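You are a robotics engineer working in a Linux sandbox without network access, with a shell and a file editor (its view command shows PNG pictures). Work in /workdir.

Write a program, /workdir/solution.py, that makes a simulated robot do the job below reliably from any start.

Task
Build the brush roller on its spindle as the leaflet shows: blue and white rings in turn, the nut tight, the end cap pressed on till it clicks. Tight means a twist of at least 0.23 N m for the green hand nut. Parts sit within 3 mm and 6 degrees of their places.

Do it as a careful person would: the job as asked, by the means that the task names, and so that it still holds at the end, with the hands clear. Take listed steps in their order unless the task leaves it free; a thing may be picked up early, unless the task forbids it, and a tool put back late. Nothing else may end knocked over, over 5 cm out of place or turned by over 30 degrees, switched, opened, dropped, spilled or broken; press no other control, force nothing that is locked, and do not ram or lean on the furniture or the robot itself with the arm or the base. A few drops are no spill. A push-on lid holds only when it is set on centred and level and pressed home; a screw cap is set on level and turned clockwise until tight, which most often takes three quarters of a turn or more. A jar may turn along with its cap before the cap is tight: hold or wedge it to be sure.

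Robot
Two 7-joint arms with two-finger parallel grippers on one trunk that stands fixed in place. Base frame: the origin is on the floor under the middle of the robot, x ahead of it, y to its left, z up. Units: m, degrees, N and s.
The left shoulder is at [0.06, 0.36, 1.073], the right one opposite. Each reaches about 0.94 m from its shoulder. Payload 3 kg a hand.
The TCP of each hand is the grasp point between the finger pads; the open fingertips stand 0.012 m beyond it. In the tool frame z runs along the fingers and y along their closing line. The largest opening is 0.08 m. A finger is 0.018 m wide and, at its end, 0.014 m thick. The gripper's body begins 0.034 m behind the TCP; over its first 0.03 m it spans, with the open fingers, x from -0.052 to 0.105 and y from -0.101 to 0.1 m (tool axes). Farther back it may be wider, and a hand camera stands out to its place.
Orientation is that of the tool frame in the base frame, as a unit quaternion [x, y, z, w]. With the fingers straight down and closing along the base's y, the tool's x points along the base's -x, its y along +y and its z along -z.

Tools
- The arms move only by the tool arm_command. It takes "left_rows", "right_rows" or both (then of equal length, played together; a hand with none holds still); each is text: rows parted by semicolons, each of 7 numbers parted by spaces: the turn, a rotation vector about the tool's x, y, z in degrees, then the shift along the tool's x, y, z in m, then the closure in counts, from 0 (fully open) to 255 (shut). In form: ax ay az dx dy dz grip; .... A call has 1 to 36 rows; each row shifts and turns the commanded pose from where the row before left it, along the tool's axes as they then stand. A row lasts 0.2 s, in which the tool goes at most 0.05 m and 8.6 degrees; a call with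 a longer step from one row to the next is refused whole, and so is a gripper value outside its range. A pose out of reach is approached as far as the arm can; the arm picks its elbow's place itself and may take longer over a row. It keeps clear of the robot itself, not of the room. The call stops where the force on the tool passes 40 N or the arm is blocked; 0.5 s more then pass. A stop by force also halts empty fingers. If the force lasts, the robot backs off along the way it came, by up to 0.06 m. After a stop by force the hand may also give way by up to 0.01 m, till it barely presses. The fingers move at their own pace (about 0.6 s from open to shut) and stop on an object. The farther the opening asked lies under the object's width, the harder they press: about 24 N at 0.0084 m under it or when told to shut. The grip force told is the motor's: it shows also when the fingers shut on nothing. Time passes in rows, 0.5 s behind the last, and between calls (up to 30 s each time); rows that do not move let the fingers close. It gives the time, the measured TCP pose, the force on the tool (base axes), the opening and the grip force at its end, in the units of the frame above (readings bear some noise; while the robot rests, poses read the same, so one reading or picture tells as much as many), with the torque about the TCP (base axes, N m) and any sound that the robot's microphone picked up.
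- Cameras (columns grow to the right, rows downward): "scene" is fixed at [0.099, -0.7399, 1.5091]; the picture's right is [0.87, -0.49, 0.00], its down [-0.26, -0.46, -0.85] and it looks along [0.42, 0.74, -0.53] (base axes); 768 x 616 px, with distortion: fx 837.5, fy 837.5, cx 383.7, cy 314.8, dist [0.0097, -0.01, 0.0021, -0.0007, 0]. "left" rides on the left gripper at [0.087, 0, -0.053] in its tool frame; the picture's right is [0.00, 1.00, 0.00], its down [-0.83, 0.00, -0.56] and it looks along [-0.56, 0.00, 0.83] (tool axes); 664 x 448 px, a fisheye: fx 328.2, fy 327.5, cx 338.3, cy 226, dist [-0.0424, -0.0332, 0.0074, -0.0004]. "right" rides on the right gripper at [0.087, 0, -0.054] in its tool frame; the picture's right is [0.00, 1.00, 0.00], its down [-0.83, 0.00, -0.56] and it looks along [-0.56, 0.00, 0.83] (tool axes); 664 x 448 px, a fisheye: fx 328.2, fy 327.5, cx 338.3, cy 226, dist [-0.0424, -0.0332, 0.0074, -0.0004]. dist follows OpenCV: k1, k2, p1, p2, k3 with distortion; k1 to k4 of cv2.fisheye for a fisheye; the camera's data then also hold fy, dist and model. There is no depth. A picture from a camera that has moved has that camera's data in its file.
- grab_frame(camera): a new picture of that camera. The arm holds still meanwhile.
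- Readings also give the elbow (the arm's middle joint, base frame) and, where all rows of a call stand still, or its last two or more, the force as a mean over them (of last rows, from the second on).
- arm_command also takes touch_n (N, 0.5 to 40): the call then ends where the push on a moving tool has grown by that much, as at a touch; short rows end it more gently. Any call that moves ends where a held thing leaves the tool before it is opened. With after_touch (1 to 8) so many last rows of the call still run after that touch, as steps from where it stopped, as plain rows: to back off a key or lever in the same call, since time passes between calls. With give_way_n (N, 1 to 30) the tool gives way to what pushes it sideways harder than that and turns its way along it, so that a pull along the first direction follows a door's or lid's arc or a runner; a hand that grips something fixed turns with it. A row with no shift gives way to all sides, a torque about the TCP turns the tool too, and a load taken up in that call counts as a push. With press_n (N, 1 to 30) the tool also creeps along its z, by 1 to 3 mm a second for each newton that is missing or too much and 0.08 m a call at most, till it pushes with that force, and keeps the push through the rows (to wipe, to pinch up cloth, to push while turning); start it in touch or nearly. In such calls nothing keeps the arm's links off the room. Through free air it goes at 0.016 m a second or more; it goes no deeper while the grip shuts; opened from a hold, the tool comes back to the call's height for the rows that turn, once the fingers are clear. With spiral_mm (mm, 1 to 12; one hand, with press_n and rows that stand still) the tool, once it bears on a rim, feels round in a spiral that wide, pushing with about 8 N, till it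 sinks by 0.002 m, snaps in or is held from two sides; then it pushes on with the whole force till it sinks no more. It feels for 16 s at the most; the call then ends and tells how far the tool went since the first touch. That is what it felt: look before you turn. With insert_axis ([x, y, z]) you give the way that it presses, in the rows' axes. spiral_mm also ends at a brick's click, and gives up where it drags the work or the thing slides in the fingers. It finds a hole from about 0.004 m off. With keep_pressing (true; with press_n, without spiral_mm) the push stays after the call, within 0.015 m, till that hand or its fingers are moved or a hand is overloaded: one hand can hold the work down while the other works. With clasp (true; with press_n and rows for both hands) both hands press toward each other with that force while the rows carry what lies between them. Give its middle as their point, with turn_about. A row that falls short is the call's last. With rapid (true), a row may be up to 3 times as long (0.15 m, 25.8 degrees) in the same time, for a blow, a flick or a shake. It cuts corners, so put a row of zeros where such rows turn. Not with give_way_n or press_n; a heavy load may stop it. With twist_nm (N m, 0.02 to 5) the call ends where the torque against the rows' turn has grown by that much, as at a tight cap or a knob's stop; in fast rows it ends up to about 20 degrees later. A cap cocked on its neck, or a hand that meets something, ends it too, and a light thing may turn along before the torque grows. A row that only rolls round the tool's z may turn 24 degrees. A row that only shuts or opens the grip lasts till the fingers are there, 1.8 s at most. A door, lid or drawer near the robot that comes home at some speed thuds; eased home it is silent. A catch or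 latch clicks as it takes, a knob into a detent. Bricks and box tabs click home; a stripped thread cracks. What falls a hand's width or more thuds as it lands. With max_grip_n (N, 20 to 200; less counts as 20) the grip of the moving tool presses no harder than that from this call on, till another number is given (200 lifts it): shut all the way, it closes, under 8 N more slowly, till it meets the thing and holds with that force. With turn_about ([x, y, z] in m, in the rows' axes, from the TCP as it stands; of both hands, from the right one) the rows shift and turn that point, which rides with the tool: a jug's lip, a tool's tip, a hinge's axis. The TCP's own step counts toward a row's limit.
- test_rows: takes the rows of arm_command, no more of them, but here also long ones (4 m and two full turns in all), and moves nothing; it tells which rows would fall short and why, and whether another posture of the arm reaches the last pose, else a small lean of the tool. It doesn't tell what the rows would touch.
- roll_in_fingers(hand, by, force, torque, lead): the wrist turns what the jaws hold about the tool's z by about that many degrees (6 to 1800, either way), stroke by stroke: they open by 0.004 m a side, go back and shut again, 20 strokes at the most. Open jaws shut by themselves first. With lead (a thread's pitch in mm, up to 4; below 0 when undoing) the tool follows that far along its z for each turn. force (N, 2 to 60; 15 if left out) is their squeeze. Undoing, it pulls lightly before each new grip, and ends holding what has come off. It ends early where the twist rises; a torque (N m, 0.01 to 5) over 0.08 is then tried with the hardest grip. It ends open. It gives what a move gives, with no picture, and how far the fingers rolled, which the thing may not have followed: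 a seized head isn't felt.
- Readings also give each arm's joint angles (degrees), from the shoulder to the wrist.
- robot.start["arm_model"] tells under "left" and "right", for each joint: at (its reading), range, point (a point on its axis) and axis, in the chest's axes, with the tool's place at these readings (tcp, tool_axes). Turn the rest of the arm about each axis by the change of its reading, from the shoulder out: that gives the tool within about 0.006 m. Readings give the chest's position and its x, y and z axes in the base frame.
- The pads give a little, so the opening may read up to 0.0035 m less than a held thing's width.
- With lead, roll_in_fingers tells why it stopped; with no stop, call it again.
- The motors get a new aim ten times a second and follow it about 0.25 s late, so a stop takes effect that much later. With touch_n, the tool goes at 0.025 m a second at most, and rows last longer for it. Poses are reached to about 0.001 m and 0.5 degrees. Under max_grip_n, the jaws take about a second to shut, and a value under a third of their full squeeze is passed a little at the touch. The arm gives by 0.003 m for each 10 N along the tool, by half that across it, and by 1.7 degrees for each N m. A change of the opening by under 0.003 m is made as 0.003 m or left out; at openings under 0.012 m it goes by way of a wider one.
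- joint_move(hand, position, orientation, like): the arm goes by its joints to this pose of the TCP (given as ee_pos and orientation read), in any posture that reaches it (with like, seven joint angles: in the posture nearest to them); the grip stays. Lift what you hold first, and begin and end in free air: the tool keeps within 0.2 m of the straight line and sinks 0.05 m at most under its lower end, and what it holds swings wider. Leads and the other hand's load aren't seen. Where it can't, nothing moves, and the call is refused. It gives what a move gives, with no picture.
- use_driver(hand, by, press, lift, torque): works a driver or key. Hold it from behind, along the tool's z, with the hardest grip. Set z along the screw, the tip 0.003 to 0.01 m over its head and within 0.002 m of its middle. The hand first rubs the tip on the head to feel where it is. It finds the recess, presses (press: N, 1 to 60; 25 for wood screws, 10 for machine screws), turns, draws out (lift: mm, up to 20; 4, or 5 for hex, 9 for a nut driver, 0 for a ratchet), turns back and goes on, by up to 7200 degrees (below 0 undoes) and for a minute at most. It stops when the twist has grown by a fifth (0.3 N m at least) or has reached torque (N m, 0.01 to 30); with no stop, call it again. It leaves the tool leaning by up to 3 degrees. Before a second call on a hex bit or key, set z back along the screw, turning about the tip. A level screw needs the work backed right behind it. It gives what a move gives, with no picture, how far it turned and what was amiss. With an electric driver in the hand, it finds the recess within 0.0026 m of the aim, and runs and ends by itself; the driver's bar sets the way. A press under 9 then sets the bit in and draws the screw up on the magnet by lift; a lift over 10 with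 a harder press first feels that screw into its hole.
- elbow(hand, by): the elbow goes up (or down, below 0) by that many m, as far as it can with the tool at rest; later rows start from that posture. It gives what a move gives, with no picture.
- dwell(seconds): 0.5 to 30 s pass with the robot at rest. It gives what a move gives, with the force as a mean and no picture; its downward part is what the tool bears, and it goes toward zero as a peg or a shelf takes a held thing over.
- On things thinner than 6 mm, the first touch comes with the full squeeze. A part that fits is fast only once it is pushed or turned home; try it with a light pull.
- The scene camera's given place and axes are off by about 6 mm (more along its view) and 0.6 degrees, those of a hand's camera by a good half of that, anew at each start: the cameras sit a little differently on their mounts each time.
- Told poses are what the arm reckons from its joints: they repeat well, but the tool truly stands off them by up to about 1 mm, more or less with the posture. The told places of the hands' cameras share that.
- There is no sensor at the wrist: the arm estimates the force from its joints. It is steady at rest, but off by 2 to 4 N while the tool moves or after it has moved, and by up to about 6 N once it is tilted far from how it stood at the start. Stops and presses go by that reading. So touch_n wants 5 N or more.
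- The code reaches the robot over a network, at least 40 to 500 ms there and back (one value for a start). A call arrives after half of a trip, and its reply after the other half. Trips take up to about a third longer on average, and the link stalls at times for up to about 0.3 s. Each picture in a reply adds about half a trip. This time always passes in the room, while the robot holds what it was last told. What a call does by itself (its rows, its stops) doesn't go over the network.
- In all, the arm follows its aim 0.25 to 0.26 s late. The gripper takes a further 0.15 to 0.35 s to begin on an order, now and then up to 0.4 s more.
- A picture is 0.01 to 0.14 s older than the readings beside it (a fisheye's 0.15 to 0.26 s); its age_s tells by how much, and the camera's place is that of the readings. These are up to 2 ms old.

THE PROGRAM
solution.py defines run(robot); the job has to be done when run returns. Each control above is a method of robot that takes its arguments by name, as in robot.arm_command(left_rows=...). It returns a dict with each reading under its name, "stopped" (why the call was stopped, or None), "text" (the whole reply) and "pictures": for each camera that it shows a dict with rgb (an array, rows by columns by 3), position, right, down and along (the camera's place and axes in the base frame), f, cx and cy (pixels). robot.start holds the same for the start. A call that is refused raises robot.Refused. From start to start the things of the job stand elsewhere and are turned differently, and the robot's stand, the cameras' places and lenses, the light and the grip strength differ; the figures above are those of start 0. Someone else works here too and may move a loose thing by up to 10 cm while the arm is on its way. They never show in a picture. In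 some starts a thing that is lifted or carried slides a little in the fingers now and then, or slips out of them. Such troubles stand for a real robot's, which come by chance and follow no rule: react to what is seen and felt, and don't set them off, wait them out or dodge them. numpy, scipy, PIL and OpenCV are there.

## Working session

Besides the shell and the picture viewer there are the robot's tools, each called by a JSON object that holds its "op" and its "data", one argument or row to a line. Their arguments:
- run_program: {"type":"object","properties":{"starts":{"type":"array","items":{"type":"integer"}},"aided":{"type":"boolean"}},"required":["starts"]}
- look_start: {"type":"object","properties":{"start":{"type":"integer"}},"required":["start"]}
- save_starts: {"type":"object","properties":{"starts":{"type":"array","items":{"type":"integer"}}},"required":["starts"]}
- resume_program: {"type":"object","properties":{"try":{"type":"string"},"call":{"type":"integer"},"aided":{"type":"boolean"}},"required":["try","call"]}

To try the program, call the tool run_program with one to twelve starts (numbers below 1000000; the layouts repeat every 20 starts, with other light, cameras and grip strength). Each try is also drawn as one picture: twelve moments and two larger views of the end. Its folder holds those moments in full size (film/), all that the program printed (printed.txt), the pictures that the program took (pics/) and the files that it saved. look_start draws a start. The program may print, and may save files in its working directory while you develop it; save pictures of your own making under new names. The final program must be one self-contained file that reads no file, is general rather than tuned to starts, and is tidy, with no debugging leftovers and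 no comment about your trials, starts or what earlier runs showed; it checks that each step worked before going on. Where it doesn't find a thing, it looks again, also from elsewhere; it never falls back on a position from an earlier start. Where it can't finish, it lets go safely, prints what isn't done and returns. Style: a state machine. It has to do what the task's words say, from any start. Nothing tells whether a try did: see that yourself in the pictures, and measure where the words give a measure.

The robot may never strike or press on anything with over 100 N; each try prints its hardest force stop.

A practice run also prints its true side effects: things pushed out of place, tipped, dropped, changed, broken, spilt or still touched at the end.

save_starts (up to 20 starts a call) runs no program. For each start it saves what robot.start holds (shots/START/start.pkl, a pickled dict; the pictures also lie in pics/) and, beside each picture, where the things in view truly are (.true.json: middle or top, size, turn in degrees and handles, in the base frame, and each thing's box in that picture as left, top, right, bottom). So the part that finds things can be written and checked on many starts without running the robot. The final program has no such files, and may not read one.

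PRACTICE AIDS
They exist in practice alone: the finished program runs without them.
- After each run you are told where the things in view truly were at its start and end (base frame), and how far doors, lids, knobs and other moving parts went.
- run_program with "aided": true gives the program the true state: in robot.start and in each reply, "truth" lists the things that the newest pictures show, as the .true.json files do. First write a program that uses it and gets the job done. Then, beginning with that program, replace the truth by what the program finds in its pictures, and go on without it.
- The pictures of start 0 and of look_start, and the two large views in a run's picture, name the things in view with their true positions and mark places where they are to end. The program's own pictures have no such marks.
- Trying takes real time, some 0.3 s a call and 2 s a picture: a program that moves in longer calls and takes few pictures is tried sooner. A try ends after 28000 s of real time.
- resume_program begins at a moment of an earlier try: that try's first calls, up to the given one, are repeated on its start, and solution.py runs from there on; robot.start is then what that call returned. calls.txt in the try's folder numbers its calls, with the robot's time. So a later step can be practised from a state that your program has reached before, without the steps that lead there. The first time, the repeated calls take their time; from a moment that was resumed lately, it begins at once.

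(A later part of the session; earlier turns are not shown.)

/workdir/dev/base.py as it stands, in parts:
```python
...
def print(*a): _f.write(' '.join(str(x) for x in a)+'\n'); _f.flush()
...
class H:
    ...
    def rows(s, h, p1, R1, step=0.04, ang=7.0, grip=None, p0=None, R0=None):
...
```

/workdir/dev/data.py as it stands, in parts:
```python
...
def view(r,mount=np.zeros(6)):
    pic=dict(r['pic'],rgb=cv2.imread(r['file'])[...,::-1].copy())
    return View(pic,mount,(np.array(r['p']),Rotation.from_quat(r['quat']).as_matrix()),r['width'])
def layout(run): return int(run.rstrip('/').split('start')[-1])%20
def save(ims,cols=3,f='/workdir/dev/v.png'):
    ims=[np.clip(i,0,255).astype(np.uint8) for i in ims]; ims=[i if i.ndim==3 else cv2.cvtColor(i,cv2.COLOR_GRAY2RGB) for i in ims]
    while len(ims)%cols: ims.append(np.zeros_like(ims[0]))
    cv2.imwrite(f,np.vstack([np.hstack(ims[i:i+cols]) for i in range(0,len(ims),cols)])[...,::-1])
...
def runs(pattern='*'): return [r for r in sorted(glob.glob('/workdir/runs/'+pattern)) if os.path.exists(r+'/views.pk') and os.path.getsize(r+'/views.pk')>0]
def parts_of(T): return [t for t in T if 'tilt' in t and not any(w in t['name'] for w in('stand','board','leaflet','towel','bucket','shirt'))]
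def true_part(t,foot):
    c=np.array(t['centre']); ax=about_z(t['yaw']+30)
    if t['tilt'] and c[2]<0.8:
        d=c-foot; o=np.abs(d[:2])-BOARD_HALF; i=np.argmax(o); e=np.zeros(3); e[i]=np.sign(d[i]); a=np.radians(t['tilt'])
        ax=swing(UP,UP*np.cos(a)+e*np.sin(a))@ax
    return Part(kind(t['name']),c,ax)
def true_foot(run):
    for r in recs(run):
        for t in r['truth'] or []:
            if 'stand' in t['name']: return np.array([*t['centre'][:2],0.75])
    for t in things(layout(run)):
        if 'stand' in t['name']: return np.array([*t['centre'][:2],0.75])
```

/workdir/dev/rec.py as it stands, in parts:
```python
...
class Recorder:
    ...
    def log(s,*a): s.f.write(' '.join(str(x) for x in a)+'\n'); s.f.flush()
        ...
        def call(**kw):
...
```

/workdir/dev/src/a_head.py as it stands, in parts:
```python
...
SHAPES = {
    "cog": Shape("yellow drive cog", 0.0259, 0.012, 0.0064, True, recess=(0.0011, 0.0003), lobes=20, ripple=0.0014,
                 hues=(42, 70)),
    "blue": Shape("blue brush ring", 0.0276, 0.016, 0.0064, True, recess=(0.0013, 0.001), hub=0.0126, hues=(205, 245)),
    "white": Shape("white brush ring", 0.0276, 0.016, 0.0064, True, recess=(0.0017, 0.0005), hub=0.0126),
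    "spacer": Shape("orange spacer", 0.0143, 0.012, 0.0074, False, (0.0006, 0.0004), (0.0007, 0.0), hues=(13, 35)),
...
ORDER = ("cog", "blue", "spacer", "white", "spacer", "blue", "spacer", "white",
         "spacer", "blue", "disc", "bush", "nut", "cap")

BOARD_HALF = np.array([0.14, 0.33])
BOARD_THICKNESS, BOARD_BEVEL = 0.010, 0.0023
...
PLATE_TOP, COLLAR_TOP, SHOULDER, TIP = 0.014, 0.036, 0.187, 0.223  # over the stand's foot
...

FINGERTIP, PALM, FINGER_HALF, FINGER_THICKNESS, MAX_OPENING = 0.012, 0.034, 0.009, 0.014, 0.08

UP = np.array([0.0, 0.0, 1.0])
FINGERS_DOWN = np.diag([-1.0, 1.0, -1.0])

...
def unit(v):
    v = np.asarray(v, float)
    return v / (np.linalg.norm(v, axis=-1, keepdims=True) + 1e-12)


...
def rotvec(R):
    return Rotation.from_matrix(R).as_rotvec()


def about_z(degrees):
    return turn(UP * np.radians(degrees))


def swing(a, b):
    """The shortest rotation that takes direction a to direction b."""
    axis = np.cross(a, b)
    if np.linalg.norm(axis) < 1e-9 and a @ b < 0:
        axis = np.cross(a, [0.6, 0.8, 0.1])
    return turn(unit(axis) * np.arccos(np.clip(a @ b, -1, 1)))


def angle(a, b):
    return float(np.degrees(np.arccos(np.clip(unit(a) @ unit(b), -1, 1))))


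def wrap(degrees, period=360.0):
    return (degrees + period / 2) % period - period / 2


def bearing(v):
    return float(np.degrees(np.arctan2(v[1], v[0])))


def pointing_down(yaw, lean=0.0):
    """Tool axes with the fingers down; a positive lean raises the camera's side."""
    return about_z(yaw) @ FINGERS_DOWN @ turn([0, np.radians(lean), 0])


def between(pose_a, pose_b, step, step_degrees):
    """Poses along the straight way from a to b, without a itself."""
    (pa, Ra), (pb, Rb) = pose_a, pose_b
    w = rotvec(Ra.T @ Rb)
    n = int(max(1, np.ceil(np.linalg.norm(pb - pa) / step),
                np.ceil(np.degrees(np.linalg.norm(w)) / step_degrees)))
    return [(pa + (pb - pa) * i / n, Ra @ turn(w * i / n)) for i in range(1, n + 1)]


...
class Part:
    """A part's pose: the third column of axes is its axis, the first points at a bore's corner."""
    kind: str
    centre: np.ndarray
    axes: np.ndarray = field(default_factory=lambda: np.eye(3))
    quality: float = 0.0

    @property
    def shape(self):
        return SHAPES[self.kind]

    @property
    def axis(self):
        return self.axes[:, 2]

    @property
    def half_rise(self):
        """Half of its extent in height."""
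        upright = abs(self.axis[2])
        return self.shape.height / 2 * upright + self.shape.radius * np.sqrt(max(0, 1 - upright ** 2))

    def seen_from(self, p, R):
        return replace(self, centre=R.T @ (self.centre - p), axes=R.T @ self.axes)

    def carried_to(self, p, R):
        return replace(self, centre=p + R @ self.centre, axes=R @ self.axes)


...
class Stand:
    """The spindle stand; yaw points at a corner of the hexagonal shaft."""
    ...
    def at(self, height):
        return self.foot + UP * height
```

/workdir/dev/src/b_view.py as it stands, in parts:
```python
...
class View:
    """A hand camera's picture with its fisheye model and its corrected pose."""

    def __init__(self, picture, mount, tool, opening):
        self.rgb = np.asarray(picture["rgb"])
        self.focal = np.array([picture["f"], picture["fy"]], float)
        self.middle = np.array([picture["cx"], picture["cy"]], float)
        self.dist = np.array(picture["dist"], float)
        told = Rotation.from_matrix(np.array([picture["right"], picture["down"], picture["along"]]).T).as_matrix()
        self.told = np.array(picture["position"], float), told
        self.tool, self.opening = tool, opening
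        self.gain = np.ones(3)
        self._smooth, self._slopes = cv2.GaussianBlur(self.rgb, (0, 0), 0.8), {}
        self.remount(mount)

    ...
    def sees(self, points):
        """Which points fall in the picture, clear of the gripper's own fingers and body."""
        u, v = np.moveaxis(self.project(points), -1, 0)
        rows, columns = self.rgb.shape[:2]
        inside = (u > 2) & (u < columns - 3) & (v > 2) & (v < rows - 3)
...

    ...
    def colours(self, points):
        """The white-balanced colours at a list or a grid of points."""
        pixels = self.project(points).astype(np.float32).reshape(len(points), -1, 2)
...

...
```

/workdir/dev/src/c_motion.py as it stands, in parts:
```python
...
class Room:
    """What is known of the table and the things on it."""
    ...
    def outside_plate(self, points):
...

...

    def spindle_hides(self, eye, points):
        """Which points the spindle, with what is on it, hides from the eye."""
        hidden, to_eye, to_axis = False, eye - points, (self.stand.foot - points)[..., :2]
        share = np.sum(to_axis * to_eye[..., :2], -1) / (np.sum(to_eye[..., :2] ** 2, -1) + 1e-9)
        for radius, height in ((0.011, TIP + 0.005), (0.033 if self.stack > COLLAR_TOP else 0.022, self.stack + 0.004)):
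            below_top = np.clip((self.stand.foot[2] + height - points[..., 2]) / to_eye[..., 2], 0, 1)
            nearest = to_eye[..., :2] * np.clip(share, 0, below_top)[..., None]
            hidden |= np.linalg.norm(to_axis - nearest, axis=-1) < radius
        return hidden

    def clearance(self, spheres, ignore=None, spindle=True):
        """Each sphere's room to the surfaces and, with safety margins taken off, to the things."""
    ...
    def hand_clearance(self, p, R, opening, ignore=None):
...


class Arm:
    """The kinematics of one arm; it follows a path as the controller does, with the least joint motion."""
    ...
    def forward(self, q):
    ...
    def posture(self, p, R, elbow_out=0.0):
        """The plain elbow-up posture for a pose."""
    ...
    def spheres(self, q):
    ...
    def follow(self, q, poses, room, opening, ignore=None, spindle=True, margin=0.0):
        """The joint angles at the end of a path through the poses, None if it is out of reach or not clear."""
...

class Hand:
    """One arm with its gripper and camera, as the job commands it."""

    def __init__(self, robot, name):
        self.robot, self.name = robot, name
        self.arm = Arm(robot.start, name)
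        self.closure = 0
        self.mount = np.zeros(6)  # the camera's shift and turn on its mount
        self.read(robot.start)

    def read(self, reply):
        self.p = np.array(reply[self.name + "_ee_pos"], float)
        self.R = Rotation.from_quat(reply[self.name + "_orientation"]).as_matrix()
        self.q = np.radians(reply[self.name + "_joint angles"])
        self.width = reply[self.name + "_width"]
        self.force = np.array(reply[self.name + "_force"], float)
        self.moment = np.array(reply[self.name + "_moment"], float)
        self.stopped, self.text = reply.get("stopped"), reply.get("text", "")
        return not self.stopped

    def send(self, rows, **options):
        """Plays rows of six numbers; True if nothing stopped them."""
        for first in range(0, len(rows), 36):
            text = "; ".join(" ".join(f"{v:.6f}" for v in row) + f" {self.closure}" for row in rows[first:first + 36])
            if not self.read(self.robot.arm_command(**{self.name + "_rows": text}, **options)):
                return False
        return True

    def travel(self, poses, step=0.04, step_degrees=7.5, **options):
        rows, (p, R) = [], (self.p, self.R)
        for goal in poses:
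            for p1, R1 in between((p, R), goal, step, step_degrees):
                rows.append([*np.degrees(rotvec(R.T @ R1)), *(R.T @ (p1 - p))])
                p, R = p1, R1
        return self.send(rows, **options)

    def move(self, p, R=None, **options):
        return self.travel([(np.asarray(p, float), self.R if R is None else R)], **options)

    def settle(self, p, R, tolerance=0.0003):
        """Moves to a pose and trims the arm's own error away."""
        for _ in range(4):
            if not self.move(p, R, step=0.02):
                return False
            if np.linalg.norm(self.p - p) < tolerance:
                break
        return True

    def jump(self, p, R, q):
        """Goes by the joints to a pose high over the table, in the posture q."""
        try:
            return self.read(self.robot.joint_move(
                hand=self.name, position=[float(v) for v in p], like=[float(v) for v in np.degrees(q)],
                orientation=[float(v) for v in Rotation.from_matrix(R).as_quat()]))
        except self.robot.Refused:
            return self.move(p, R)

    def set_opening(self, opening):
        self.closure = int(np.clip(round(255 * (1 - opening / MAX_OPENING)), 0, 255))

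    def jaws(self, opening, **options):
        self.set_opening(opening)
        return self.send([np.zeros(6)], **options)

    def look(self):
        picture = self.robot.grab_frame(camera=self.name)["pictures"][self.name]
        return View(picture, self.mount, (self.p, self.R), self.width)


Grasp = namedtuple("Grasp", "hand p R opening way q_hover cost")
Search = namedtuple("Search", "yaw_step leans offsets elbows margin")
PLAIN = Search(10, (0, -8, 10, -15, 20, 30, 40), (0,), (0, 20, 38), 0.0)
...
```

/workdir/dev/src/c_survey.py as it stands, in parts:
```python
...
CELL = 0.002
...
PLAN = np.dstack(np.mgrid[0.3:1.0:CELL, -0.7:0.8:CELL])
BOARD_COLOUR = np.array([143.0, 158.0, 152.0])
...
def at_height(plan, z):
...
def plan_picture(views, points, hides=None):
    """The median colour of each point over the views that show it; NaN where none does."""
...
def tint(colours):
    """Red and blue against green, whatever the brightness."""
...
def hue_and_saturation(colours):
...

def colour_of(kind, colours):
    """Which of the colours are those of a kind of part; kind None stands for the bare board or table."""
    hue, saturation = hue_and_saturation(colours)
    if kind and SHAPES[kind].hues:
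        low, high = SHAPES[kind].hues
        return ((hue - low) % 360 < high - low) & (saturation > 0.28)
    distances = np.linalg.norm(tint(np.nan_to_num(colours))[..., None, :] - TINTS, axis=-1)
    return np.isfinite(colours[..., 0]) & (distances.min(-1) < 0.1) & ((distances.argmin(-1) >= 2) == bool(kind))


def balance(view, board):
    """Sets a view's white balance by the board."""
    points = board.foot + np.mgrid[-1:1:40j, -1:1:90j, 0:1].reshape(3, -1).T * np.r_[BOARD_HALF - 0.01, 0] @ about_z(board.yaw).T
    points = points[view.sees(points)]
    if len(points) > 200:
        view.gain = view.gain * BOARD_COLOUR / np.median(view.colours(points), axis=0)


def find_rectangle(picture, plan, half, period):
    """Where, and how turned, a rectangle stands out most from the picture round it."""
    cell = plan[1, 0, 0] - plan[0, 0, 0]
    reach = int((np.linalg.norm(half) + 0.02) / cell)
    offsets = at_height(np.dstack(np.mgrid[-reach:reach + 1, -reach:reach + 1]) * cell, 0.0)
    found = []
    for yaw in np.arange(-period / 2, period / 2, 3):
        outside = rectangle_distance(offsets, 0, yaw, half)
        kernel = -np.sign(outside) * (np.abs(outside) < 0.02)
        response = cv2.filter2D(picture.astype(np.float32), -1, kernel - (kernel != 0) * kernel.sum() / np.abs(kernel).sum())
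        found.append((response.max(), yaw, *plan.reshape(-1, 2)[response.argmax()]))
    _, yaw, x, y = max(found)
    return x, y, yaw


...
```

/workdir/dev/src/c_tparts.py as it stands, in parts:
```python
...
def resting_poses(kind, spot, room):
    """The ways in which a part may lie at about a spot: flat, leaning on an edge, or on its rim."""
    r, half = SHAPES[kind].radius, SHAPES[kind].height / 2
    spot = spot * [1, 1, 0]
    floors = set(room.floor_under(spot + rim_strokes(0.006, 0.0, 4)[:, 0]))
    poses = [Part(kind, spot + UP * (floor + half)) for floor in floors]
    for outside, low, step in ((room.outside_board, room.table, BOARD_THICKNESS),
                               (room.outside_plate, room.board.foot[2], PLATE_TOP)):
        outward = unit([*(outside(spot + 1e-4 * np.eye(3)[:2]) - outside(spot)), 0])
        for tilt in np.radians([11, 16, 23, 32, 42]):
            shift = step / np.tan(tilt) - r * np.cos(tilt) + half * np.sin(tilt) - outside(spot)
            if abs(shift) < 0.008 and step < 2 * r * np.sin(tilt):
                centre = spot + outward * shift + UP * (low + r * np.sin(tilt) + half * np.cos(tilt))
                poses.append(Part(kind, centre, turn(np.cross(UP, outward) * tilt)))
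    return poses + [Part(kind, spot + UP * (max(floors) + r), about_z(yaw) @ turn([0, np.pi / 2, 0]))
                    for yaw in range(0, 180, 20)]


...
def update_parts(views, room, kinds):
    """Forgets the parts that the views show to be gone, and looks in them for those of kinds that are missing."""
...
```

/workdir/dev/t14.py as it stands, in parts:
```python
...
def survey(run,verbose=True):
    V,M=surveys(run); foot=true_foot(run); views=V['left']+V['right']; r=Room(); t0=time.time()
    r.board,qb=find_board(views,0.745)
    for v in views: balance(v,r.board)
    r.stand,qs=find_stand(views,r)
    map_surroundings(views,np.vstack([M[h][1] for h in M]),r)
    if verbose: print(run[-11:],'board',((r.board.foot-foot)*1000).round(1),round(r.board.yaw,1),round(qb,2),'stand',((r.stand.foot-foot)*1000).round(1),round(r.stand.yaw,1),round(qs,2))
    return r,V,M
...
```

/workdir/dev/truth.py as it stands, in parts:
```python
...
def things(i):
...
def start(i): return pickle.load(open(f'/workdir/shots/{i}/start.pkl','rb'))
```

```bash
cd /workdir/dev; python - <<'EOF'
s=open('src/c_survey.py').read()
i=s.index('def colour_of'); j=s.index('def balance')
s=s[:i]+'''def colour_of(kind, colours):
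    """Which of the colours are those of a kind of part."""
    if SHAPES[kind].hues:
        hue, saturation = hue_and_saturation(colours)
        low, high = SHAPES[kind].hues
        return ((hue - low) % 360 < high - low) & (saturation > 0.28)
    distances = np.linalg.norm(tint(np.nan_to_num(colours))[..., None, :] - TINTS, axis=-1)
    grey = (distances.min(-1) < 0.1) & (distances.argmin(-1) >= 2)
    return grey & (colours.mean(-1) > 95 if kind == "white" else colours.mean(-1) < 135)


'''+s[j:]
open('src/c_survey.py','w').write(s)
EOF
cat > t15.py <<'EOF'
from t14 import *
ims=[]
for run in runs(sys.argv[1]):
    r,V,M=survey(run,False); foot=true_foot(run); views=V['left']+V['right']; t0=time.time()
    update_parts(views,r,ORDER); dt=time.time()-t0
    T=[true_part(t,foot) for t in parts_of(things(layout(run)))]; left=list(r.parts); err=[]
    for p in T:
        m=[q for q in left if q.kind==p.kind and np.linalg.norm(q.centre-p.centre)<0.015]
        if m:
            q=m[0]; left.remove(q); err.append([*(q.centre-p.centre)*1000,angle(q.axis,p.axis),q.quality*100])
            if angle(q.axis,p.axis)>5 or p.axis[2]<0.99 or np.abs(err[-1][:3]).max()>2.5: print('   ',p.kind,round(angle(p.axis,UP)),np.round(err[-1],1),q.note)
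        else: print('   missed',p.kind,p.centre)
    err=np.array(err)
    print(run[-11:],f'{dt:.0f}s mean',err.mean(0).round(1),'max',np.abs(err).max(0).round(1),'minq',err[:,4].min().round(),'extra',[(q.kind,q.centre.round(3).tolist(),q.note) for q in left])
    im=np.nan_to_num(plan_picture(views,at_height(PLAN,0.757))); im[~r.ground]*=0.5
    P=r.clutter.data
    for p in P[np.argsort(P[:,2])]:
        i,j=((p[:2]-PLAN[0,0])/CELL).round().astype(int)
        if 0<=i<im.shape[0] and 0<=j<im.shape[1]: im[i:i+1,j:j+2]=(min(255,max(0,p[2]-0.74)*2500),0,255)
    ims.append(cv2.resize(im,None,fx=.88,fy=.88))
save(ims[:9],3)
EOF
python t15.py '00[678]*'
```

```text
006_start20 7s mean [-0.4  0.1 -0.6  0.  56.2] max [ 1.5  0.5  1.7  0.  63.3] minq 43.0 extra []
006_start26 6s mean [-0.5 -0.3 -0.3  0.  56.6] max [ 1.   0.8  1.   0.  64. ] minq 46.0 extra []
    cog 13 [-1.8  0.7 -1.7 13.  53.4] [(0, np.float64(0.53), 1.0)]
    cap 0 [ 0.1 -0.4  2.5 50.8 60.1] [(0, np.float64(0.58), 0.94), (51, np.float64(0.6), 0.99), (88, np.float64(0.59), 0.97), (88, np.float64(0.59), 0.97)]
006_start31 6s mean [-0.2 -0.  -0.1  4.6 54.1] max [ 1.8  0.7  2.5 50.8 60.6] minq 39.0 extra []
006_start37 7s mean [ 0.7 -0.4 -1.   0.  57.9] max [ 1.4  1.1  2.4  0.  64.9] minq 46.0 extra []
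    blue 21 [ 0.5  0.9 -1.8  1.  56.6] [(0, np.float64(0.49), 0.97), (22, np.float64(0.57), 0.95), (0, np.float64(0.49), 0.94), (24, np.float64(0.57), 0.94)]
    spacer 32 [ 0.7  0.1 -0.5  1.7 58.7] [(32, np.float64(0.59), 1.0), (33, np.float64(0.59), 1.0), (39, np.float64(0.58), 1.0), (0, np.float64(0.51), 0.97)]
/007_start1 7s mean [ 0.   0.4 -0.2  0.2 50.7] max [ 0.8  0.9  1.8  1.7 58.7] minq 34.0 extra []
    cog 13 [-1.5  1.9 -1.8 13.  55.9] [(0, np.float64(0.56), 1.0)]
    cap 0 [ 1.2 -0.6  2.7 50.1 62.3] [(0, np.float64(0.61), 0.94), (50, np.float64(0.62), 0.99), (88, np.float64(0.62), 0.97), (88, np.float64(0.61), 0.98)]
007_start11 5s mean [ 0.5  0.5  0.1  4.5 57.6] max [ 1.5  1.9  2.7 50.1 66.3] minq 41.0 extra []
    blue 13 [ 0.6 -0.8  0.2  0.5 58.5] [(13, np.float64(0.58), 0.99), (0, np.float64(0.56), 0.99)]
    spacer 41 [ 0.5 -1.5  0.2  0.8 62.2] [(39, np.float64(0.62), 1.0), (35, np.float64(0.61), 1.0), (42, np.float64(0.62), 1.0), (0, np.float64(0.57), 0.99)]
007_start12 7s mean [-0.2 -0.5  0.   0.1 56.3] max [ 1.   1.5  0.9  0.8 62.2] minq 40.0 extra []
    blue 16 [-2.   0.4 -0.4  2.1 57.9] [(18, np.float64(0.58), 0.94), (0, np.float64(0.51), 0.95)]
    spacer 38 [-1.4  0.9 -0.7  1.6 59.9] [(36, np.float64(0.6), 1.0), (34, np.float64(0.6), 1.0), (40, np.float64(0.6), 1.0), (0, np.float64(0.53), 0.98)]
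008_start43 6s mean [-1.2  1.   0.   0.3 54.9] max [ 2.   1.5  1.1  2.1 61.6] minq 41.0 extra []
008_start46 5s mean [-0.5 -0.7 -0.4  0.  57.7] max [ 1.   1.4  1.3  0.  64.8] minq 45.0 extra []
008_start57 7s mean [-0.7 -0.2 -0.2  0.  56.7] max [ 1.2  1.3  1.6  0.  63. ] minq 45.0 extra []
```

View /workdir/dev/v.png

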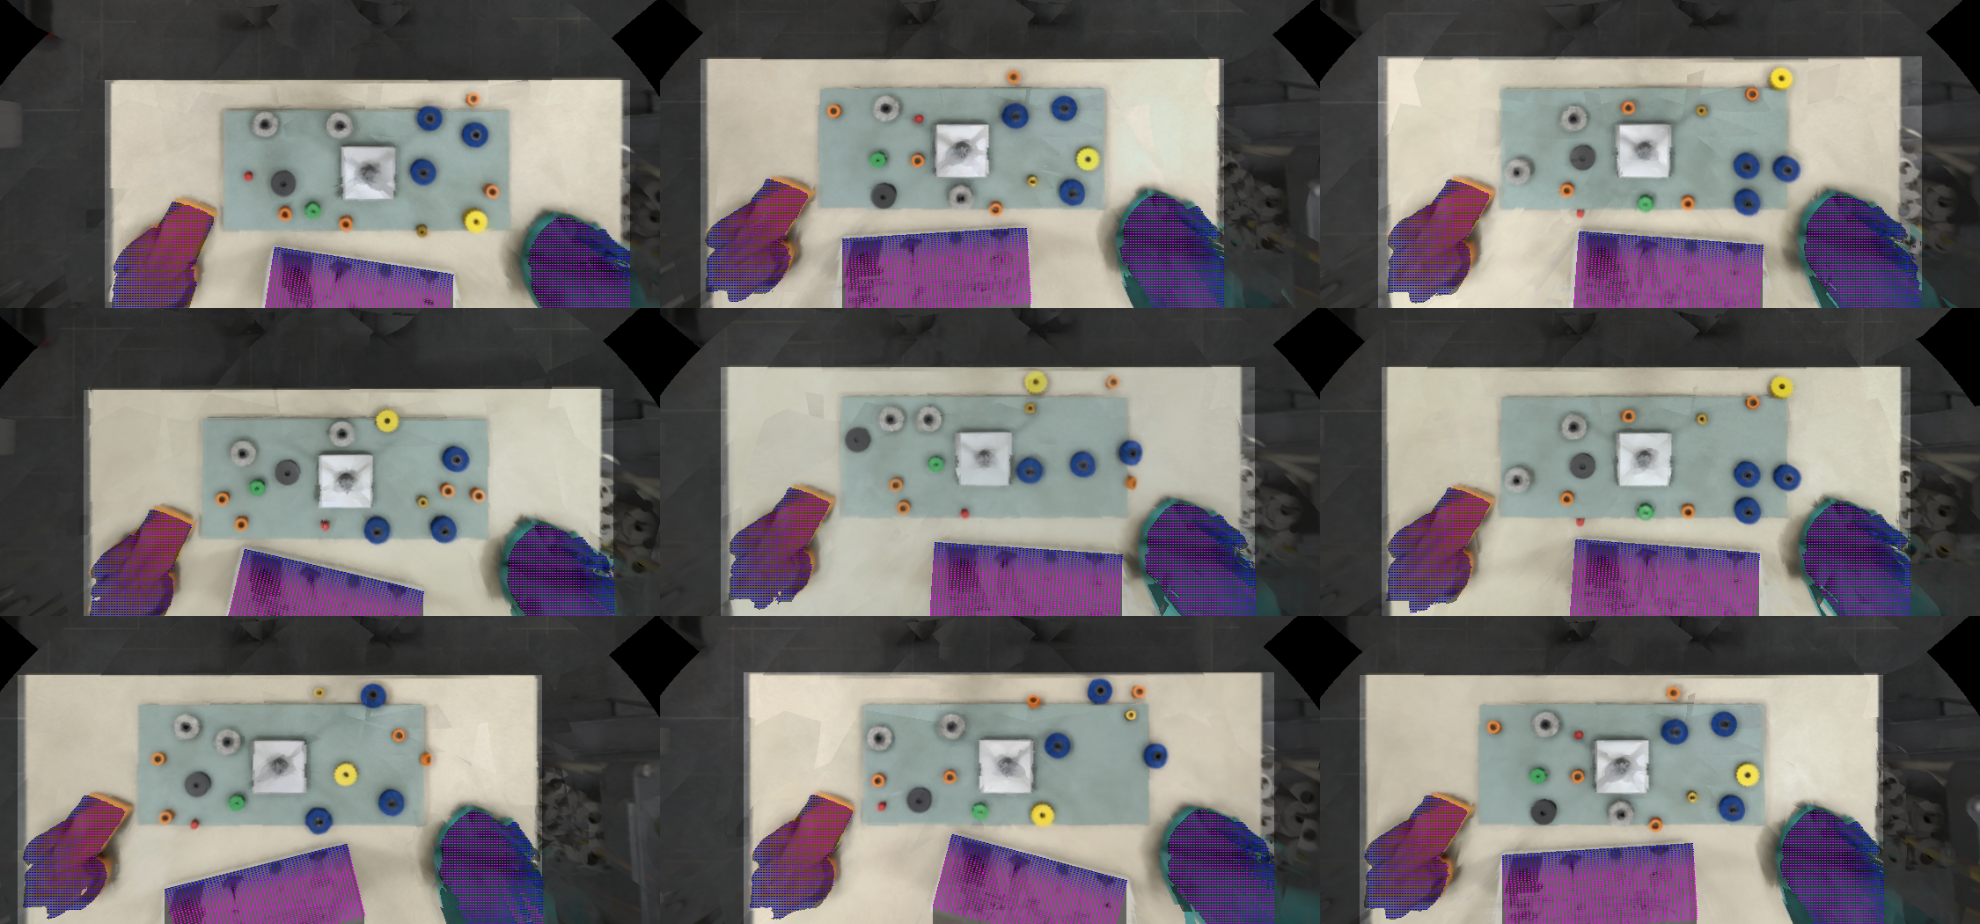

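```bash
cd /workdir; grep -h -o "=====.*\|{} .*w=0.0[0-9]*\|w=0.0[0-9]* STOP.*" runs/008_start46/log.txt | head -5; python - <<'EOF'
import re
for run in('008_start43','008_start46'):
    L=open(f'/workdir/runs/{run}/log.txt').read().split('\n'); k=None; out=[]
    for i,l in enumerate(L):
        if 'look' in l and l.endswith('above'): out.append((l.split()[-2],re.search(r'w=([\d.]+)',L[i-1]).group(1)))
    print(out)
EOF
sed -n '/===== 12 nut/,$p' runs/008_start43/log.txt | cut -c1-330 | grep -v "look " | tail -42
```

```text
===== 0 cog [0.66  0.271 0.756] left 0.0
===== 1 blue [0.546 0.219 0.758] left 0.0
===== 2 spacer [0.774 0.063 0.756] left 2.7
===== 3 white [ 0.546 -0.185  0.758] right 0.0
===== 4 spacer [ 0.664 -0.115  0.756] right 0.5
[('cog', '0.0509'), ('blue', '0.055'), ('spacer', '0.0278'), ('white', '0.0552'), ('spacer', '0.0278'), ('blue', '0.0552'), ('spacer', '0.0278'), ('white', '0.0552'), ('spacer', '0.0276'), ('blue', '0.0547'), ('disc', '0.0545'), ('bush', '0.023'), ('nut', '0.0343'), ('cap', '0.0163')]
[('cog', '0.0506'), ('blue', '0.0548'), ('spacer', '0.0278'), ('white', '0.055'), ('spacer', '0.0278'), ('blue', '0.0544'), ('spacer', '0.0276'), ('white', '0.0546'), ('spacer', '0.0278'), ('blue', '0.0552'), ('disc', '0.0552'), ('bush', '0.023'), ('nut', '0.0352'), ('cap', '0.0164')]
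#464 504s r  p=[0.6392, 0.0846, 1.0029] e=[37.3, 0.1, 0.1] F=[0.3, 1.6, 0.5] Mz=0.2 w=0.0523  
#465 505s r  p=[0.6393, 0.0846, 1.0031] e=[37.3, 0.1, 0.1] F=[0.6, 0.7, 0.5] Mz=0.12 w=0.0523  
#467 506s r  p=[0.6405, 0.0846, 0.9683] e=[37.3, 0.1, 0.1] F=[-1.5, 1.3, 1.9] Mz=0.07 w=0.0523  
#468 507s r  p=[0.6402, 0.0851, 0.9678] e=[37.8, 0.2, -0.5] F=[0.3, 1.8, 2.2] Mz=0.03 w=0.0523  
#469 574s r roll{'by': 1800, 'force': 20, 'torque': 0.3, 'lead': 1.25} p=[0.64, 0.0851, 0.9634] e=[-72.8, -0.2, -1.0] F=[-0.7, -0.5, 1.1] Mz=0.12 w=0.054  ['fingers rolled: 1010.0', 'strokes: 7']
#470 638s r roll{'by': 1800, 'force': 20, 'torque': 0.3, 'lead': 1.25} p=[0.6399, 0.0848, 0.9598] e=[-74.0, -0.2, -0.1] F=[-0.1, -0.6, -0.2] Mz=0.06 w=0.0535  ['fingers rolled: 900.0', 'strokes: 6']
#471 674s r roll{'by': 1800, 'force': 20, 'torque': 0.3, 'lead': 1.25} p=[0.6398, 0.0845, 0.9588] e=[84.3, 0.5, 0.1] F=[0.4, 1.1, 1.1] Mz=0.17 w=0.0535 STOP the twist at the wrist rose to the torque asked for ['fingers rolled: 250.0', 'strokes: 4']
#472 675s r  p=[0.6399, 0.0851, 1.0127] e=[84.3, 0.5, 0.3] F=[-0.3, 2.2, -0.4] Mz=0.19 w=0.0535  
#473 676s r  p=[0.6399, 0.0851, 1.0129] e=[84.3, 0.5, 0.1] F=[-1.1, 1.8, -0.1] Mz=0.17 w=0.0535  
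   truth [([0.64, 0.085, 0.956], -171.0), ([0.64, 0.085, 0.861], -90.0)]
#475 677s r  p=[0.6398, 0.0848, 1.063] e=[84.3, 0.5, 0.3] F=[1.4, 0.4, 0.4] Mz=0.05 w=0.0535  
===== 13 cap [ 0.732 -0.198  0.757] right 1.2
#476 678s r join p=[0.7323, -0.1996, 1.0633] e=[60.0, -0.2, 0.1] F=[-0.2, 2.6, 1.9] Mz=0.08 w=0.0535  
   dq [-1.  0.  1. -0. -0.  0.  0.]
#477 679s r  p=[0.7322, -0.198, 1.0627] e=[60.1, -0.1, -0.1] F=[-0.5, 1.1, 0.6] Mz=0.23 w=0.0326  
#479 681s r  p=[0.7319, -0.1982, 0.8537] e=[60.0, 0.0, 0.0] F=[0.0, 1.4, 1.1] Mz=0.16 w=0.0326  
#480 682s r  p=[0.7314, -0.1984, 0.8532] e=[60.0, 0.1, 0.1] F=[-0.5, 0.9, 1.1] Mz=0.13 w=0.0326  
#482 683s r  p=[0.7321, -0.1981, 0.7978] e=[60.0, 0.1, 0.1] F=[-0.5, -0.6, 0.5] Mz=0.16 w=0.0326  
#483 684s r  p=[0.7319, -0.198, 0.7979] e=[60.0, 0.1, 0.1] F=[-0.5, -0.6, 0.7] Mz=0.15 w=0.0326  
#485 686s r {'touch_n': 7} p=[0.7322, -0.1978, 0.7627] e=[60.0, 0.1, 0.1] F=[-1.6, 1.0, 4.2] Mz=0.13 w=0.0326  
#486 687s r  p=[0.7321, -0.1979, 0.7627] e=[60.0, 0.1, 0.1] F=[-0.6, 1.5, 1.8] Mz=0.14 w=0.0163  
#487 690s r  p=[0.7308, -0.1987, 1.063] e=[60.0, -0.1, -0.1] F=[0.3, 0.5, -0.6] Mz=0.17 w=0.0163  
#488 691s r join p=[0.6398, 0.0865, 1.0658] e=[63.1, 0.5, 0.0] F=[0.7, -0.3, 1.5] Mz=0.2 w=0.0163  
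#489 692s r  p=[0.5961, 0.1065, 1.0217] e=[62.9, -0.4, 0.2] F=[1.4, 1.9, 0.0] Mz=0.15 w=0.0163  
#490 693s r  p=[0.596, 0.1067, 1.0217] e=[62.9, -0.3, 0.2] F=[0.5, 2.3, 0.7] Mz=0.14 w=0.0163  
#492 694s r  p=[0.6845, 0.0626, 1.0216] e=[62.9, -0.1, 0.1] F=[0.2, 1.6, 0.2] Mz=0.11 w=0.0163  
#493 695s r  p=[0.6846, 0.0623, 1.0215] e=[62.9, 0.1, 0.1] F=[0.6, 0.4, 0.1] Mz=0.1 w=0.0163  
#495 696s r  p=[0.6412, 0.0851, 1.0207] e=[63.0, 0.1, -0.1] F=[0.3, 0.4, 0.0] Mz=0.1 w=0.0163  
#496 697s r  p=[0.6405, 0.0858, 1.0206] e=[63.0, 0.2, -0.0] F=[-0.4, 1.0, 0.2] Mz=0.11 w=0.0163  
   in hand [(array([0.0006, 0.0005, 0.0011]), -31.0, 1)]
#498 698s r  p=[0.6402, 0.0845, 0.9909] e=[63.0, 0.2, -0.0] F=[0.8, 0.0, 1.2] Mz=0.11 w=0.0163  
#499 699s r  p=[0.6395, 0.0854, 0.9896] e=[63.0, 0.2, -0.0] F=[1.4, -0.5, 1.1] Mz=0.12 w=0.0163  
#500 699s r  p=[0.6404, 0.086, 0.9894] e=[63.0, 0.2, -0.0] F=[0.3, -1.7, 0.7] Mz=0.14 w=0.0163  
#501 700s r  p=[0.6402, 0.0847, 0.9911] e=[63.0, -0.2, 0.4] F=[-0.9, 1.2, 0.9] Mz=0.14 w=0.0163  
#502 701s r {'touch_n': 6} p=[0.6402, 0.0851, 0.9835] e=[62.9, 0.1, 0.1] F=[0.5, 1.6, 0.5] Mz=0.21 w=0.0163  
#503 707s r {'press_n': 25, 'spiral_mm': 3, 'insert_axis': [-0.002, -0.001, 1.0]} p=[0.6398, 0.0847, 0.9763] e=[62.9, -0.1, -0.2] F=[-1.2, 1.2, 2.9] Mz=0.13 w=0.0163 STOP  it sank and bears again, or is held from two sides ['the right tool went since the first touch: [-0.0004, -0.0002, -0.0011]', 'heard: snap']
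#504 708s r  p=[0.6398, 0.0847, 0.9763] e=[62.9, -0.1, -0.2] F=[-1.4, 0.8, 0.9] Mz=0.1 w=0.0334  
#505 709s r  p=[0.6402, 0.0847, 1.0127] e=[62.9, -0.1, -0.2] F=[1.4, 2.9, 0.8] Mz=0.03 w=0.0334  
#506 710s r  p=[0.6399, 0.0849, 1.013] e=[62.9, -0.1, -0.2] F=[0.1, 2.4, 0.2] Mz=0.0 w=0.0334  
   truth [([0.64, 0.085, 0.972], -32.0), ([0.64, 0.085, 0.861], -90.0)]
#508 711s r  p=[0.6394, 0.0857, 1.063] e=[62.9, -0.1, -0.2] F=[1.1, 1.1, -1.3] Mz=0.14 w=0.0334  
#509 715s r  p=[0.4191, -0.47, 1.1001] e=[0.1, 0.0, 0.0] F=[0.4, 2.3, -0.5] Mz=0.13 w=0.0334  
```

```bash
cd /workdir/dev; python - <<'EOF'
s=open('src/c_motion.py').read()
i=s.index('class Hand:')
head=s[:i]
head=head.replace('''    def spindle_hides(''','''    def bare_board(self):
        """Points all over the board, clear of its rim and of the stand."""
        grid = np.mgrid[-1:1:40j, -1:1:90j, 0:1].reshape(3, -1).T * np.r_[BOARD_HALF - 0.01, 0]
        points = self.board.foot + grid @ about_z(self.board.yaw).T
        return points[self.outside_plate(points) > 0.02] if self.stand else points

    def spindle_hides(''')
head+='''class Hand:
    """One arm with its gripper and camera, as the job commands it."""

    def __init__(self, robot, name):
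        self.robot, self.name = robot, name
        self.arm = Arm(robot.start, name)
        self.closure = 0
        self.mount = np.zeros(6)  # the camera's shift and turn on its mount
        self.gain = np.ones(3)  # its white balance
        self.heard = ""
        self.read(robot.start)

    def read(self, reply):
        """Takes in a reply's readings; True if nothing stopped the call."""
        self.p = np.array(reply[self.name + "_ee_pos"], float)
        self.R = Rotation.from_quat(reply[self.name + "_orientation"]).as_matrix()
        self.q = np.radians(reply[self.name + "_joint angles"])
        self.width = reply[self.name + "_width"]
        self.stopped = reply.get("stopped") or ""
        self.heard += "".join(line for line in reply.get("text", "").splitlines() if line.startswith("heard"))
        return not self.stopped

    def is_at(self, p, R):
        return np.linalg.norm(self.p - p) < 0.005 and turn_between(self.R, R) < 3

    def send(self, rows, **options):
        """Plays rows of six numbers; True if nothing stopped them."""
        for first in range(0, len(rows), 36):
            text = "; ".join(" ".join(f"{v:.6f}" for v in row) + f" {self.closure}" for row in rows[first:first + 36])
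            if not self.read(self.robot.arm_command(**{self.name + "_rows": text}, **options)):
                return False
        return True

    def travel(self, poses, step=0.04, rest=0, **options):
        """Goes straight from pose to pose, then stands still for rest rows."""
        rows, (p, R) = [], (self.p, self.R)
        for goal in poses:
            for p1, R1 in between((p, R), goal, step, 7.5):
                rows.append([*np.degrees(rotvec(R.T @ R1)), *(R.T @ (p1 - p))])
                p, R = p1, R1
        return self.send(rows + [np.zeros(6)] * rest, **options)

    def move(self, p, R=None, **options):
        return self.travel([(p, self.R if R is None else R)], **options)

    def rise_to(self, height):
        return self.p[2] > height - 0.002 or self.move(np.r_[self.p[:2], height], step=0.03)

    def jump(self, p, R, q=None):
        """Goes by the joints to a pose high over the table, in the posture q or else the plain one."""
        q = self.arm.posture(p, R, 10) if q is None else q
        try:
            self.read(self.robot.joint_move(
                hand=self.name, position=p.tolist(), orientation=Rotation.from_matrix(R).as_quat().tolist(),
                like=np.degrees(self.q if q is None else q).tolist()))
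        except self.robot.Refused:
            self.move(p, R)
        return self.is_at(p, R)

    def press(self, newtons, rows=3, **options):
        """Pushes straight down."""
        self.send([np.zeros(6)] * rows, press_n=newtons, insert_axis=(self.R.T @ -UP).tolist(), **options)

    def set_opening(self, opening):
        self.closure = int(np.clip(round(255 * (1 - opening / MAX_OPENING)), 0, 255))

    def jaws(self, opening):
        self.set_opening(opening)
        self.send([np.zeros(6)])

    def holds(self, kind):
        return -0.005 < self.width - 2 * SHAPES[kind].radius < 0.002

    def look_from(self, p, R):
        """Goes to a pose and takes a picture, once the arm has come to rest."""
        self.move(p, R, rest=2)
        picture = self.robot.grab_frame(camera=self.name)["pictures"][self.name]
        return View(picture, self.mount, (self.p, self.R), self.width, self.gain)
'''
open('src/c_motion.py','w').write(head)

s=open('src/b_view.py').read()
s=s.replace("def __init__(self, picture, mount, tool, opening):","def __init__(self, picture, mount, tool, opening, gain):").replace('''        self.tool, self.opening = tool, opening
        self.gain = np.ones(3)
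''','''        self.tool, self.opening, self.gain = tool, opening, gain
''')
open('src/b_view.py','w').write(s)
s=open('data.py').read(); s=s.replace("r['width'])\ndef layout","r['width'],np.ones(3))\ndef layout"); open('data.py','w').write(s)
s=open('src/a_head.py').read()
s=s.replace('''def wrap(''','''def turn_between(Ra, Rb):
    return float(np.degrees(np.linalg.norm(rotvec(Ra.T @ Rb))))


def wrap(''')
s=s.replace('''    n = int(max(1, np.ceil(np.linalg.norm(pb - pa) / step),
                np.ceil(np.degrees(np.linalg.norm(w)) / step_degrees)))''','''    n = int(np.ceil(max(1, np.linalg.norm(pb - pa) / step, turn_between(Ra, Rb) / step_degrees)))''')
s=s.replace('''UP = np.array([0.0, 0.0, 1.0])
''','''CAMERA = np.array([0.087, 0.0, -0.053])

UP = np.array([0.0, 0.0, 1.0])
''').replace('0.009, 0.014, 0.08\n\nCAMERA','0.009, 0.014, 0.08\nCAMERA')
s=s.replace('''    @property
    def half_rise(self):''','''    @property
    def on_rim(self):
        return abs(self.axis[2]) < 0.5

    @property
    def half_rise(self):''')
s=s.replace('''    def seen_from(''','''    def flipped(self):
        return replace(self, axes=self.axes * [1, -1, -1])

    def seen_from(''')
s=s.replace('''"disc", "bush", "nut", "cap")
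''','''"disc", "bush", "nut", "cap")
ONE_WAY_UP = ("nut", "cap")
''')
open('src/a_head.py','w').write(s)

s=open('src/c_survey.py').read()
i=s.index('def balance'); j=s.index('def find_rectangle')
s=s[:i]+'''def balance(view, room):
    """Sets a view's white balance by the board, if it shows enough of it."""
    points = room.bare_board()
    points = points[view.sees(points)]
    if len(points) > 400:
        view.gain = view.gain * BOARD_COLOUR / np.median(view.colours(points), axis=0)


'''+s[j:]
open('src/c_survey.py','w').write(s)
s=open('src/c_tparts.py').read()
s=s.replace("abs(shift) < 0.008","abs(shift) < 0.012")
open('src/c_tparts.py','w').write(s)
s=open('t14.py').read(); s=s.replace("balance(v,r.board)","balance(v,r)"); open('t14.py','w').write(s)
EOF
cat > src/c_uplan.py <<'EOF'


# ---------------------------------------------------------------- planning

# hover: a pose high over the table and q, the posture there; looks: the poses to take pictures from
Way = namedtuple("Way", "hover q looks")
Grasp = namedtuple("Grasp", "hand p R opening way cost")
Search = namedtuple("Search", "yaw_step leans offsets elbows margin")
PLAIN = Search(10, (0, -8, 10, -15, 20, 30, 40), (0,), (0, 20, 38), 0.0)
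WIDE = Search(6, range(-20, 45, 4), (0, -0.5, 0.5, -1, 1), (0, 20, 38, 55, 68, -30, -50, -65), 0.0)
SEARCHES = (PLAIN, WIDE, WIDE._replace(margin=-0.005))
LEANS_ON_RIM = (55, 65, 48, 75, 82)
NEAR_LOOK, FAR_LOOK, STUD_LOOK = 0.035, 0.09, 0.03
DEPTHS = dict.fromkeys(SHAPES, 0.043) | {"bush": 0.03, "nut": 0.015, "cap": 0.007}  # how far the hand takes a part on


def twist(hand, p, R):
    """By how much the hand is turned from facing away from its shoulder."""
    return abs(wrap(bearing(R[:, 1]) - 90 - bearing(p - hand.arm.shoulder)))


def inwards(hand, p):
    return unit((hand.arm.shoulder - p) * [1, 1, 0])


def over_tip(held, stand, R, gap):
    """The TCP's place at which the held part's underside is gap over the spindle's tip."""
    return stand.at(TIP + gap + held.shape.height / 2) - R @ held.centre


def threading_axes(held, stand):
    """The tool axes that hold a part level, with its bore turned as the shaft is."""
    level = swing(held.axis, UP)
    corner = stand.yaw - bearing(level @ held.axes[:, 0])
    return [about_z(corner + yaw) @ level for yaw in range(0, 360, 60 if held.shape.keyed else 20)]


def way_to_spindle(hand, held, room, reserve=0.0):
    """The way to the spindle with a part in the hand; reserve is reach that has to be left over."""
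    stand = replace(room.stand, foot=room.stand.foot - inwards(hand, room.stand.foot) * reserve)
    tip = stand.at(TIP)
    for R in sorted(threading_axes(held, stand), key=lambda R: twist(hand, tip, R)):
        above = over_tip(held, stand, R, STUD_LOOK)
        rays = [R @ (np.array([0.03, side, 0.035]) - CAMERA) for side in (0.035, -0.035)]
        looks = [(tip + ray / ray[2] * (above + R @ CAMERA - tip)[2] - R @ CAMERA, R) for ray in rays]
        hover = np.r_[(above + inwards(hand, tip) * 0.04)[:2], room.safe_height + 0.04 * max(0, R[2, 0])]
        path = looks + [(above, R), (over_tip(held, stand, R, -DEPTHS[held.kind]), R)]
        for elbow in (10, 40):
            q = hand.arm.posture(hover, R, elbow)
            if q is not None and hand.arm.follow(q, path, room, 2 * held.shape.radius, spindle=False) is not None:
                return Way((hover, R), q, looks)
    return None


def can_thread(hand, held, room):
    """Whether the hand gets the part onto the spindle, however its bore may be turned."""
    return all(way_to_spindle(hand, replace(held, axes=held.axes @ about_z(spin)), room, reserve=0.008)
               for spin in ((0, 20, 40) if held.shape.keyed else (0,)))


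def grasp_poses(part, room, search):
    """Tool poses that take the part across its diameter with the hand clear, each with its lean and a cost."""
    shape, tilt = part.shape, swing(UP, part.axis)
    for lean in LEANS_ON_RIM if part.on_rim else search.leans:
        for yaw in range(-180, 180, search.yaw_step):
            R = tilt @ pointing_down(yaw, lean)
            if angle(-R[:, 2], UP) > 55 or part.on_rim and abs(R[2, 1]) > 0.2:
                continue
            lowest = part.centre - R[:, 2] * (FINGERTIP - 0.004)
            if not part.on_rim:
                tips = 0.004 * R[:, 2] @ part.axis - FINGER_HALF * abs(R[:, 0] @ part.axis)
                lowest = lowest - part.axis * (shape.height / 2 + tips)
            for offset in search.offsets:
                aside = offset * (MAX_OPENING / 2 - 0.004 - shape.radius)
                for play, rise in ((0.008, 0.0015), (0.004, 0.0015), (0.008, 0.003), (0.004, 0.0045)):
                    p = lowest + (UP * (rise - 0.0015) if part.on_rim else part.axis * rise) + R[:, 1] * aside
                    opening = min(MAX_OPENING, 2 * (shape.radius + play + abs(aside)))
                    surfaces, things = room.hand_clearance(p, R, opening, part)
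                    if surfaces > 0.0005 and things > search.margin:
                        cost = (abs(lean) / (6 if lean < 0 else 10) + angle(-R[:, 2], UP) / 15 + 500 * (0.008 - play)
                                + 700 * (rise - 0.0015) + 200 * max(0, 0.012 - things) + 100 * abs(aside))
                        yield cost, lean, p, R, opening
                        break
                    if things < search.margin - 0.007:
                        break


def way_down(hand, part, room, p, R, opening, q, margin):
    """The way down to a grasp whose posture is q, None if there is no clear one."""
    near = p + (UP if part.on_rim else unit(part.axis + UP)) * NEAR_LOOK
    looks = [(near + UP * (FAR_LOOK - NEAR_LOOK), R), (near, R)]
    q = hand.arm.follow(q, looks[::-1], room, opening, part, margin=margin)
    for pull_in in (0.0, 0.04, 0.08) if q is not None else ():
        hover = np.r_[(near + pull_in * inwards(hand, p))[:2], room.safe_height], R
        q_hover = hand.arm.follow(q, [hover], room, opening, part, margin=margin)
        if q_hover is not None:
            return Way(hover, q_hover, looks)
    return None


def plan_grasp(part, hands, room, avoid=()):
    """The easiest grasp that has a clear way down and lets the part be threaded; avoid lists grasps that failed."""
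    threadable = {}
    for search in SEARCHES:
        options = []
        for cost, lean, p, R, opening in grasp_poses(part, room, search):
            for hand in hands:
                failures = sum(other.hand is hand and turn_between(other.R, R) < 25 for other in avoid)
                across = max(0, -hand.arm.side * (part.centre[1] - room.stand.foot[1]))
                total = cost + 4 * failures + 15 * across + twist(hand, p, R) / 90
                options += [(total + abs(elbow) / 25, hand, lean, p, R, opening, elbow) for elbow in search.elbows]
        options.sort(key=lambda option: option[0])
        for cost, hand, lean, p, R, opening, elbow in options[:8000]:
            q = hand.arm.posture(p, R, elbow) if threadable.get((hand, lean), True) else None
            if q is None or room.clearance(hand.arm.spheres(q))[1].min() < search.margin:
                continue
            if (hand, lean) not in threadable:
                threadable[hand, lean] = can_thread(hand, as_held(part, p, R), room)
            way = threadable[hand, lean] and way_down(hand, part, room, p, R, opening, q, search.margin)
            if way:
                return Grasp(hand, p, R, opening, way, cost)
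    return None


def as_held(part, p, R):
    """The part in the tool frame, once the jaws have centred it and set it square."""
    held = part.seen_from(p, R)
    return replace(held, centre=held.centre * [1, 0, 1], axes=swing(held.axis, unit(held.axis * [1, 0, 1])) @ held.axes)
EOF
cat > t_plan.py <<'EOF'
from data import *
def room_from_truth(T):
    r=Room(); st=[t for t in T if 'stand' in t['name']][0]
    r.stand=Stand(np.array([*st['centre'][:2],st['foot_top_z'][0]]),wrap(st['yaw']+90,60)); r.board=Stand(r.stand.foot.copy(),0.0)
    r.parts=[true_part(t,r.stand.foot) for t in parts_of(T)]
    g=np.mgrid[0:0.3:0.01,-0.2:0.2:0.01].reshape(2,-1)
    r.clutter=cKDTree(r.stand.foot+np.c_[0.192+g[0]*0.5,g[1],g[0]*0.86])
    return r
class Rb: pass
def setup(i):
    rb=Rb(); rb.start=start(i); return [Hand(rb,'left'),Hand(rb,'right')],room_from_truth(things(i))
def describe(g,p):
    lean=np.degrees(np.arctan2(g.R[:,0]@p.axis,-g.R[:,2]@p.axis)); el=np.degrees(np.arcsin(g.hand.arm.forward(g.way.q)[3][3,2]))
    return f"{p.kind}{'T' if p.axis[2]<0.99 else ''}:{g.hand.name[0]},y{bearing(g.R[:,1])-90:.0f},l{lean:.0f},e{el:.0f},c{g.cost:.0f}"
if __name__=='__main__':
  for i in (map(int,sys.argv[1:]) if sys.argv[1:] else range(20)):
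    hands,r=setup(i); out=[]; t=time.time()
    for k in ORDER:
        gs=[(plan_grasp(p,hands,r),p) for p in r.parts if p.kind==k]
        ok=[x for x in gs if x[0]]
        g,p=max(ok,key=lambda x:x[0].cost) if ok else gs[0]
        r.parts.remove(p); r.stack+=p.shape.height
        if g is None: out.append(f'{k}:NONE'); continue
        if g.cost>5: out.append(describe(g,p))
    v=[way_to_spindle(h,Part('nut',np.array([0,0,0.0045]),FINGERS_DOWN),r) is not None for h in hands]
    print(i,f'{time.time()-t:.0f}s',v,' '.join(out),flush=True)
EOF
(python t_plan.py 0 1 2 3 4 5 6 7 8 9 > /tmp/a.txt &  python t_plan.py 10 11 12 13 14 15 16 17 18 19 >/tmp/b.txt; wait); cat /tmp/a.txt /tmp/b.txt
```

```text
0 37s [True, False] spacer:NONE
1 3s [True, True] cap:r,y20,l-15,e38,c6
2 4s [True, False] cap:r,y-180,l20,e1,c6
3 3s [True, True] 
4 4s [True, False] 
5 3s [True, True] 
6 12s [True, True] white:r,y-48,l24,e-1,c7
7 3s [True, True] cap:l,y50,l30,e-0,c8
8 3s [True, True] 
9 3s [True, True] cap:r,y-180,l30,e8,c11
10 5s [True, True] 
11 9s [True, True] nut:l,y42,l24,e1,c8 cap:r,y-180,l30,e8,c11
12 3s [True, True] 
13 3s [True, True] 
14 3s [True, True] 
15 3s [True, True] 
16 3s [True, True] 
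17 4s [True, True] cap:r,y-90,l30,e-2,c9
18 3s [True, True] 
19 4s [True, True] spacer:l,y-10,l-15,e-38,c5 nut:r,y-170,l20,e21,c7 cap:r,y-180,l30,e5,c7
```

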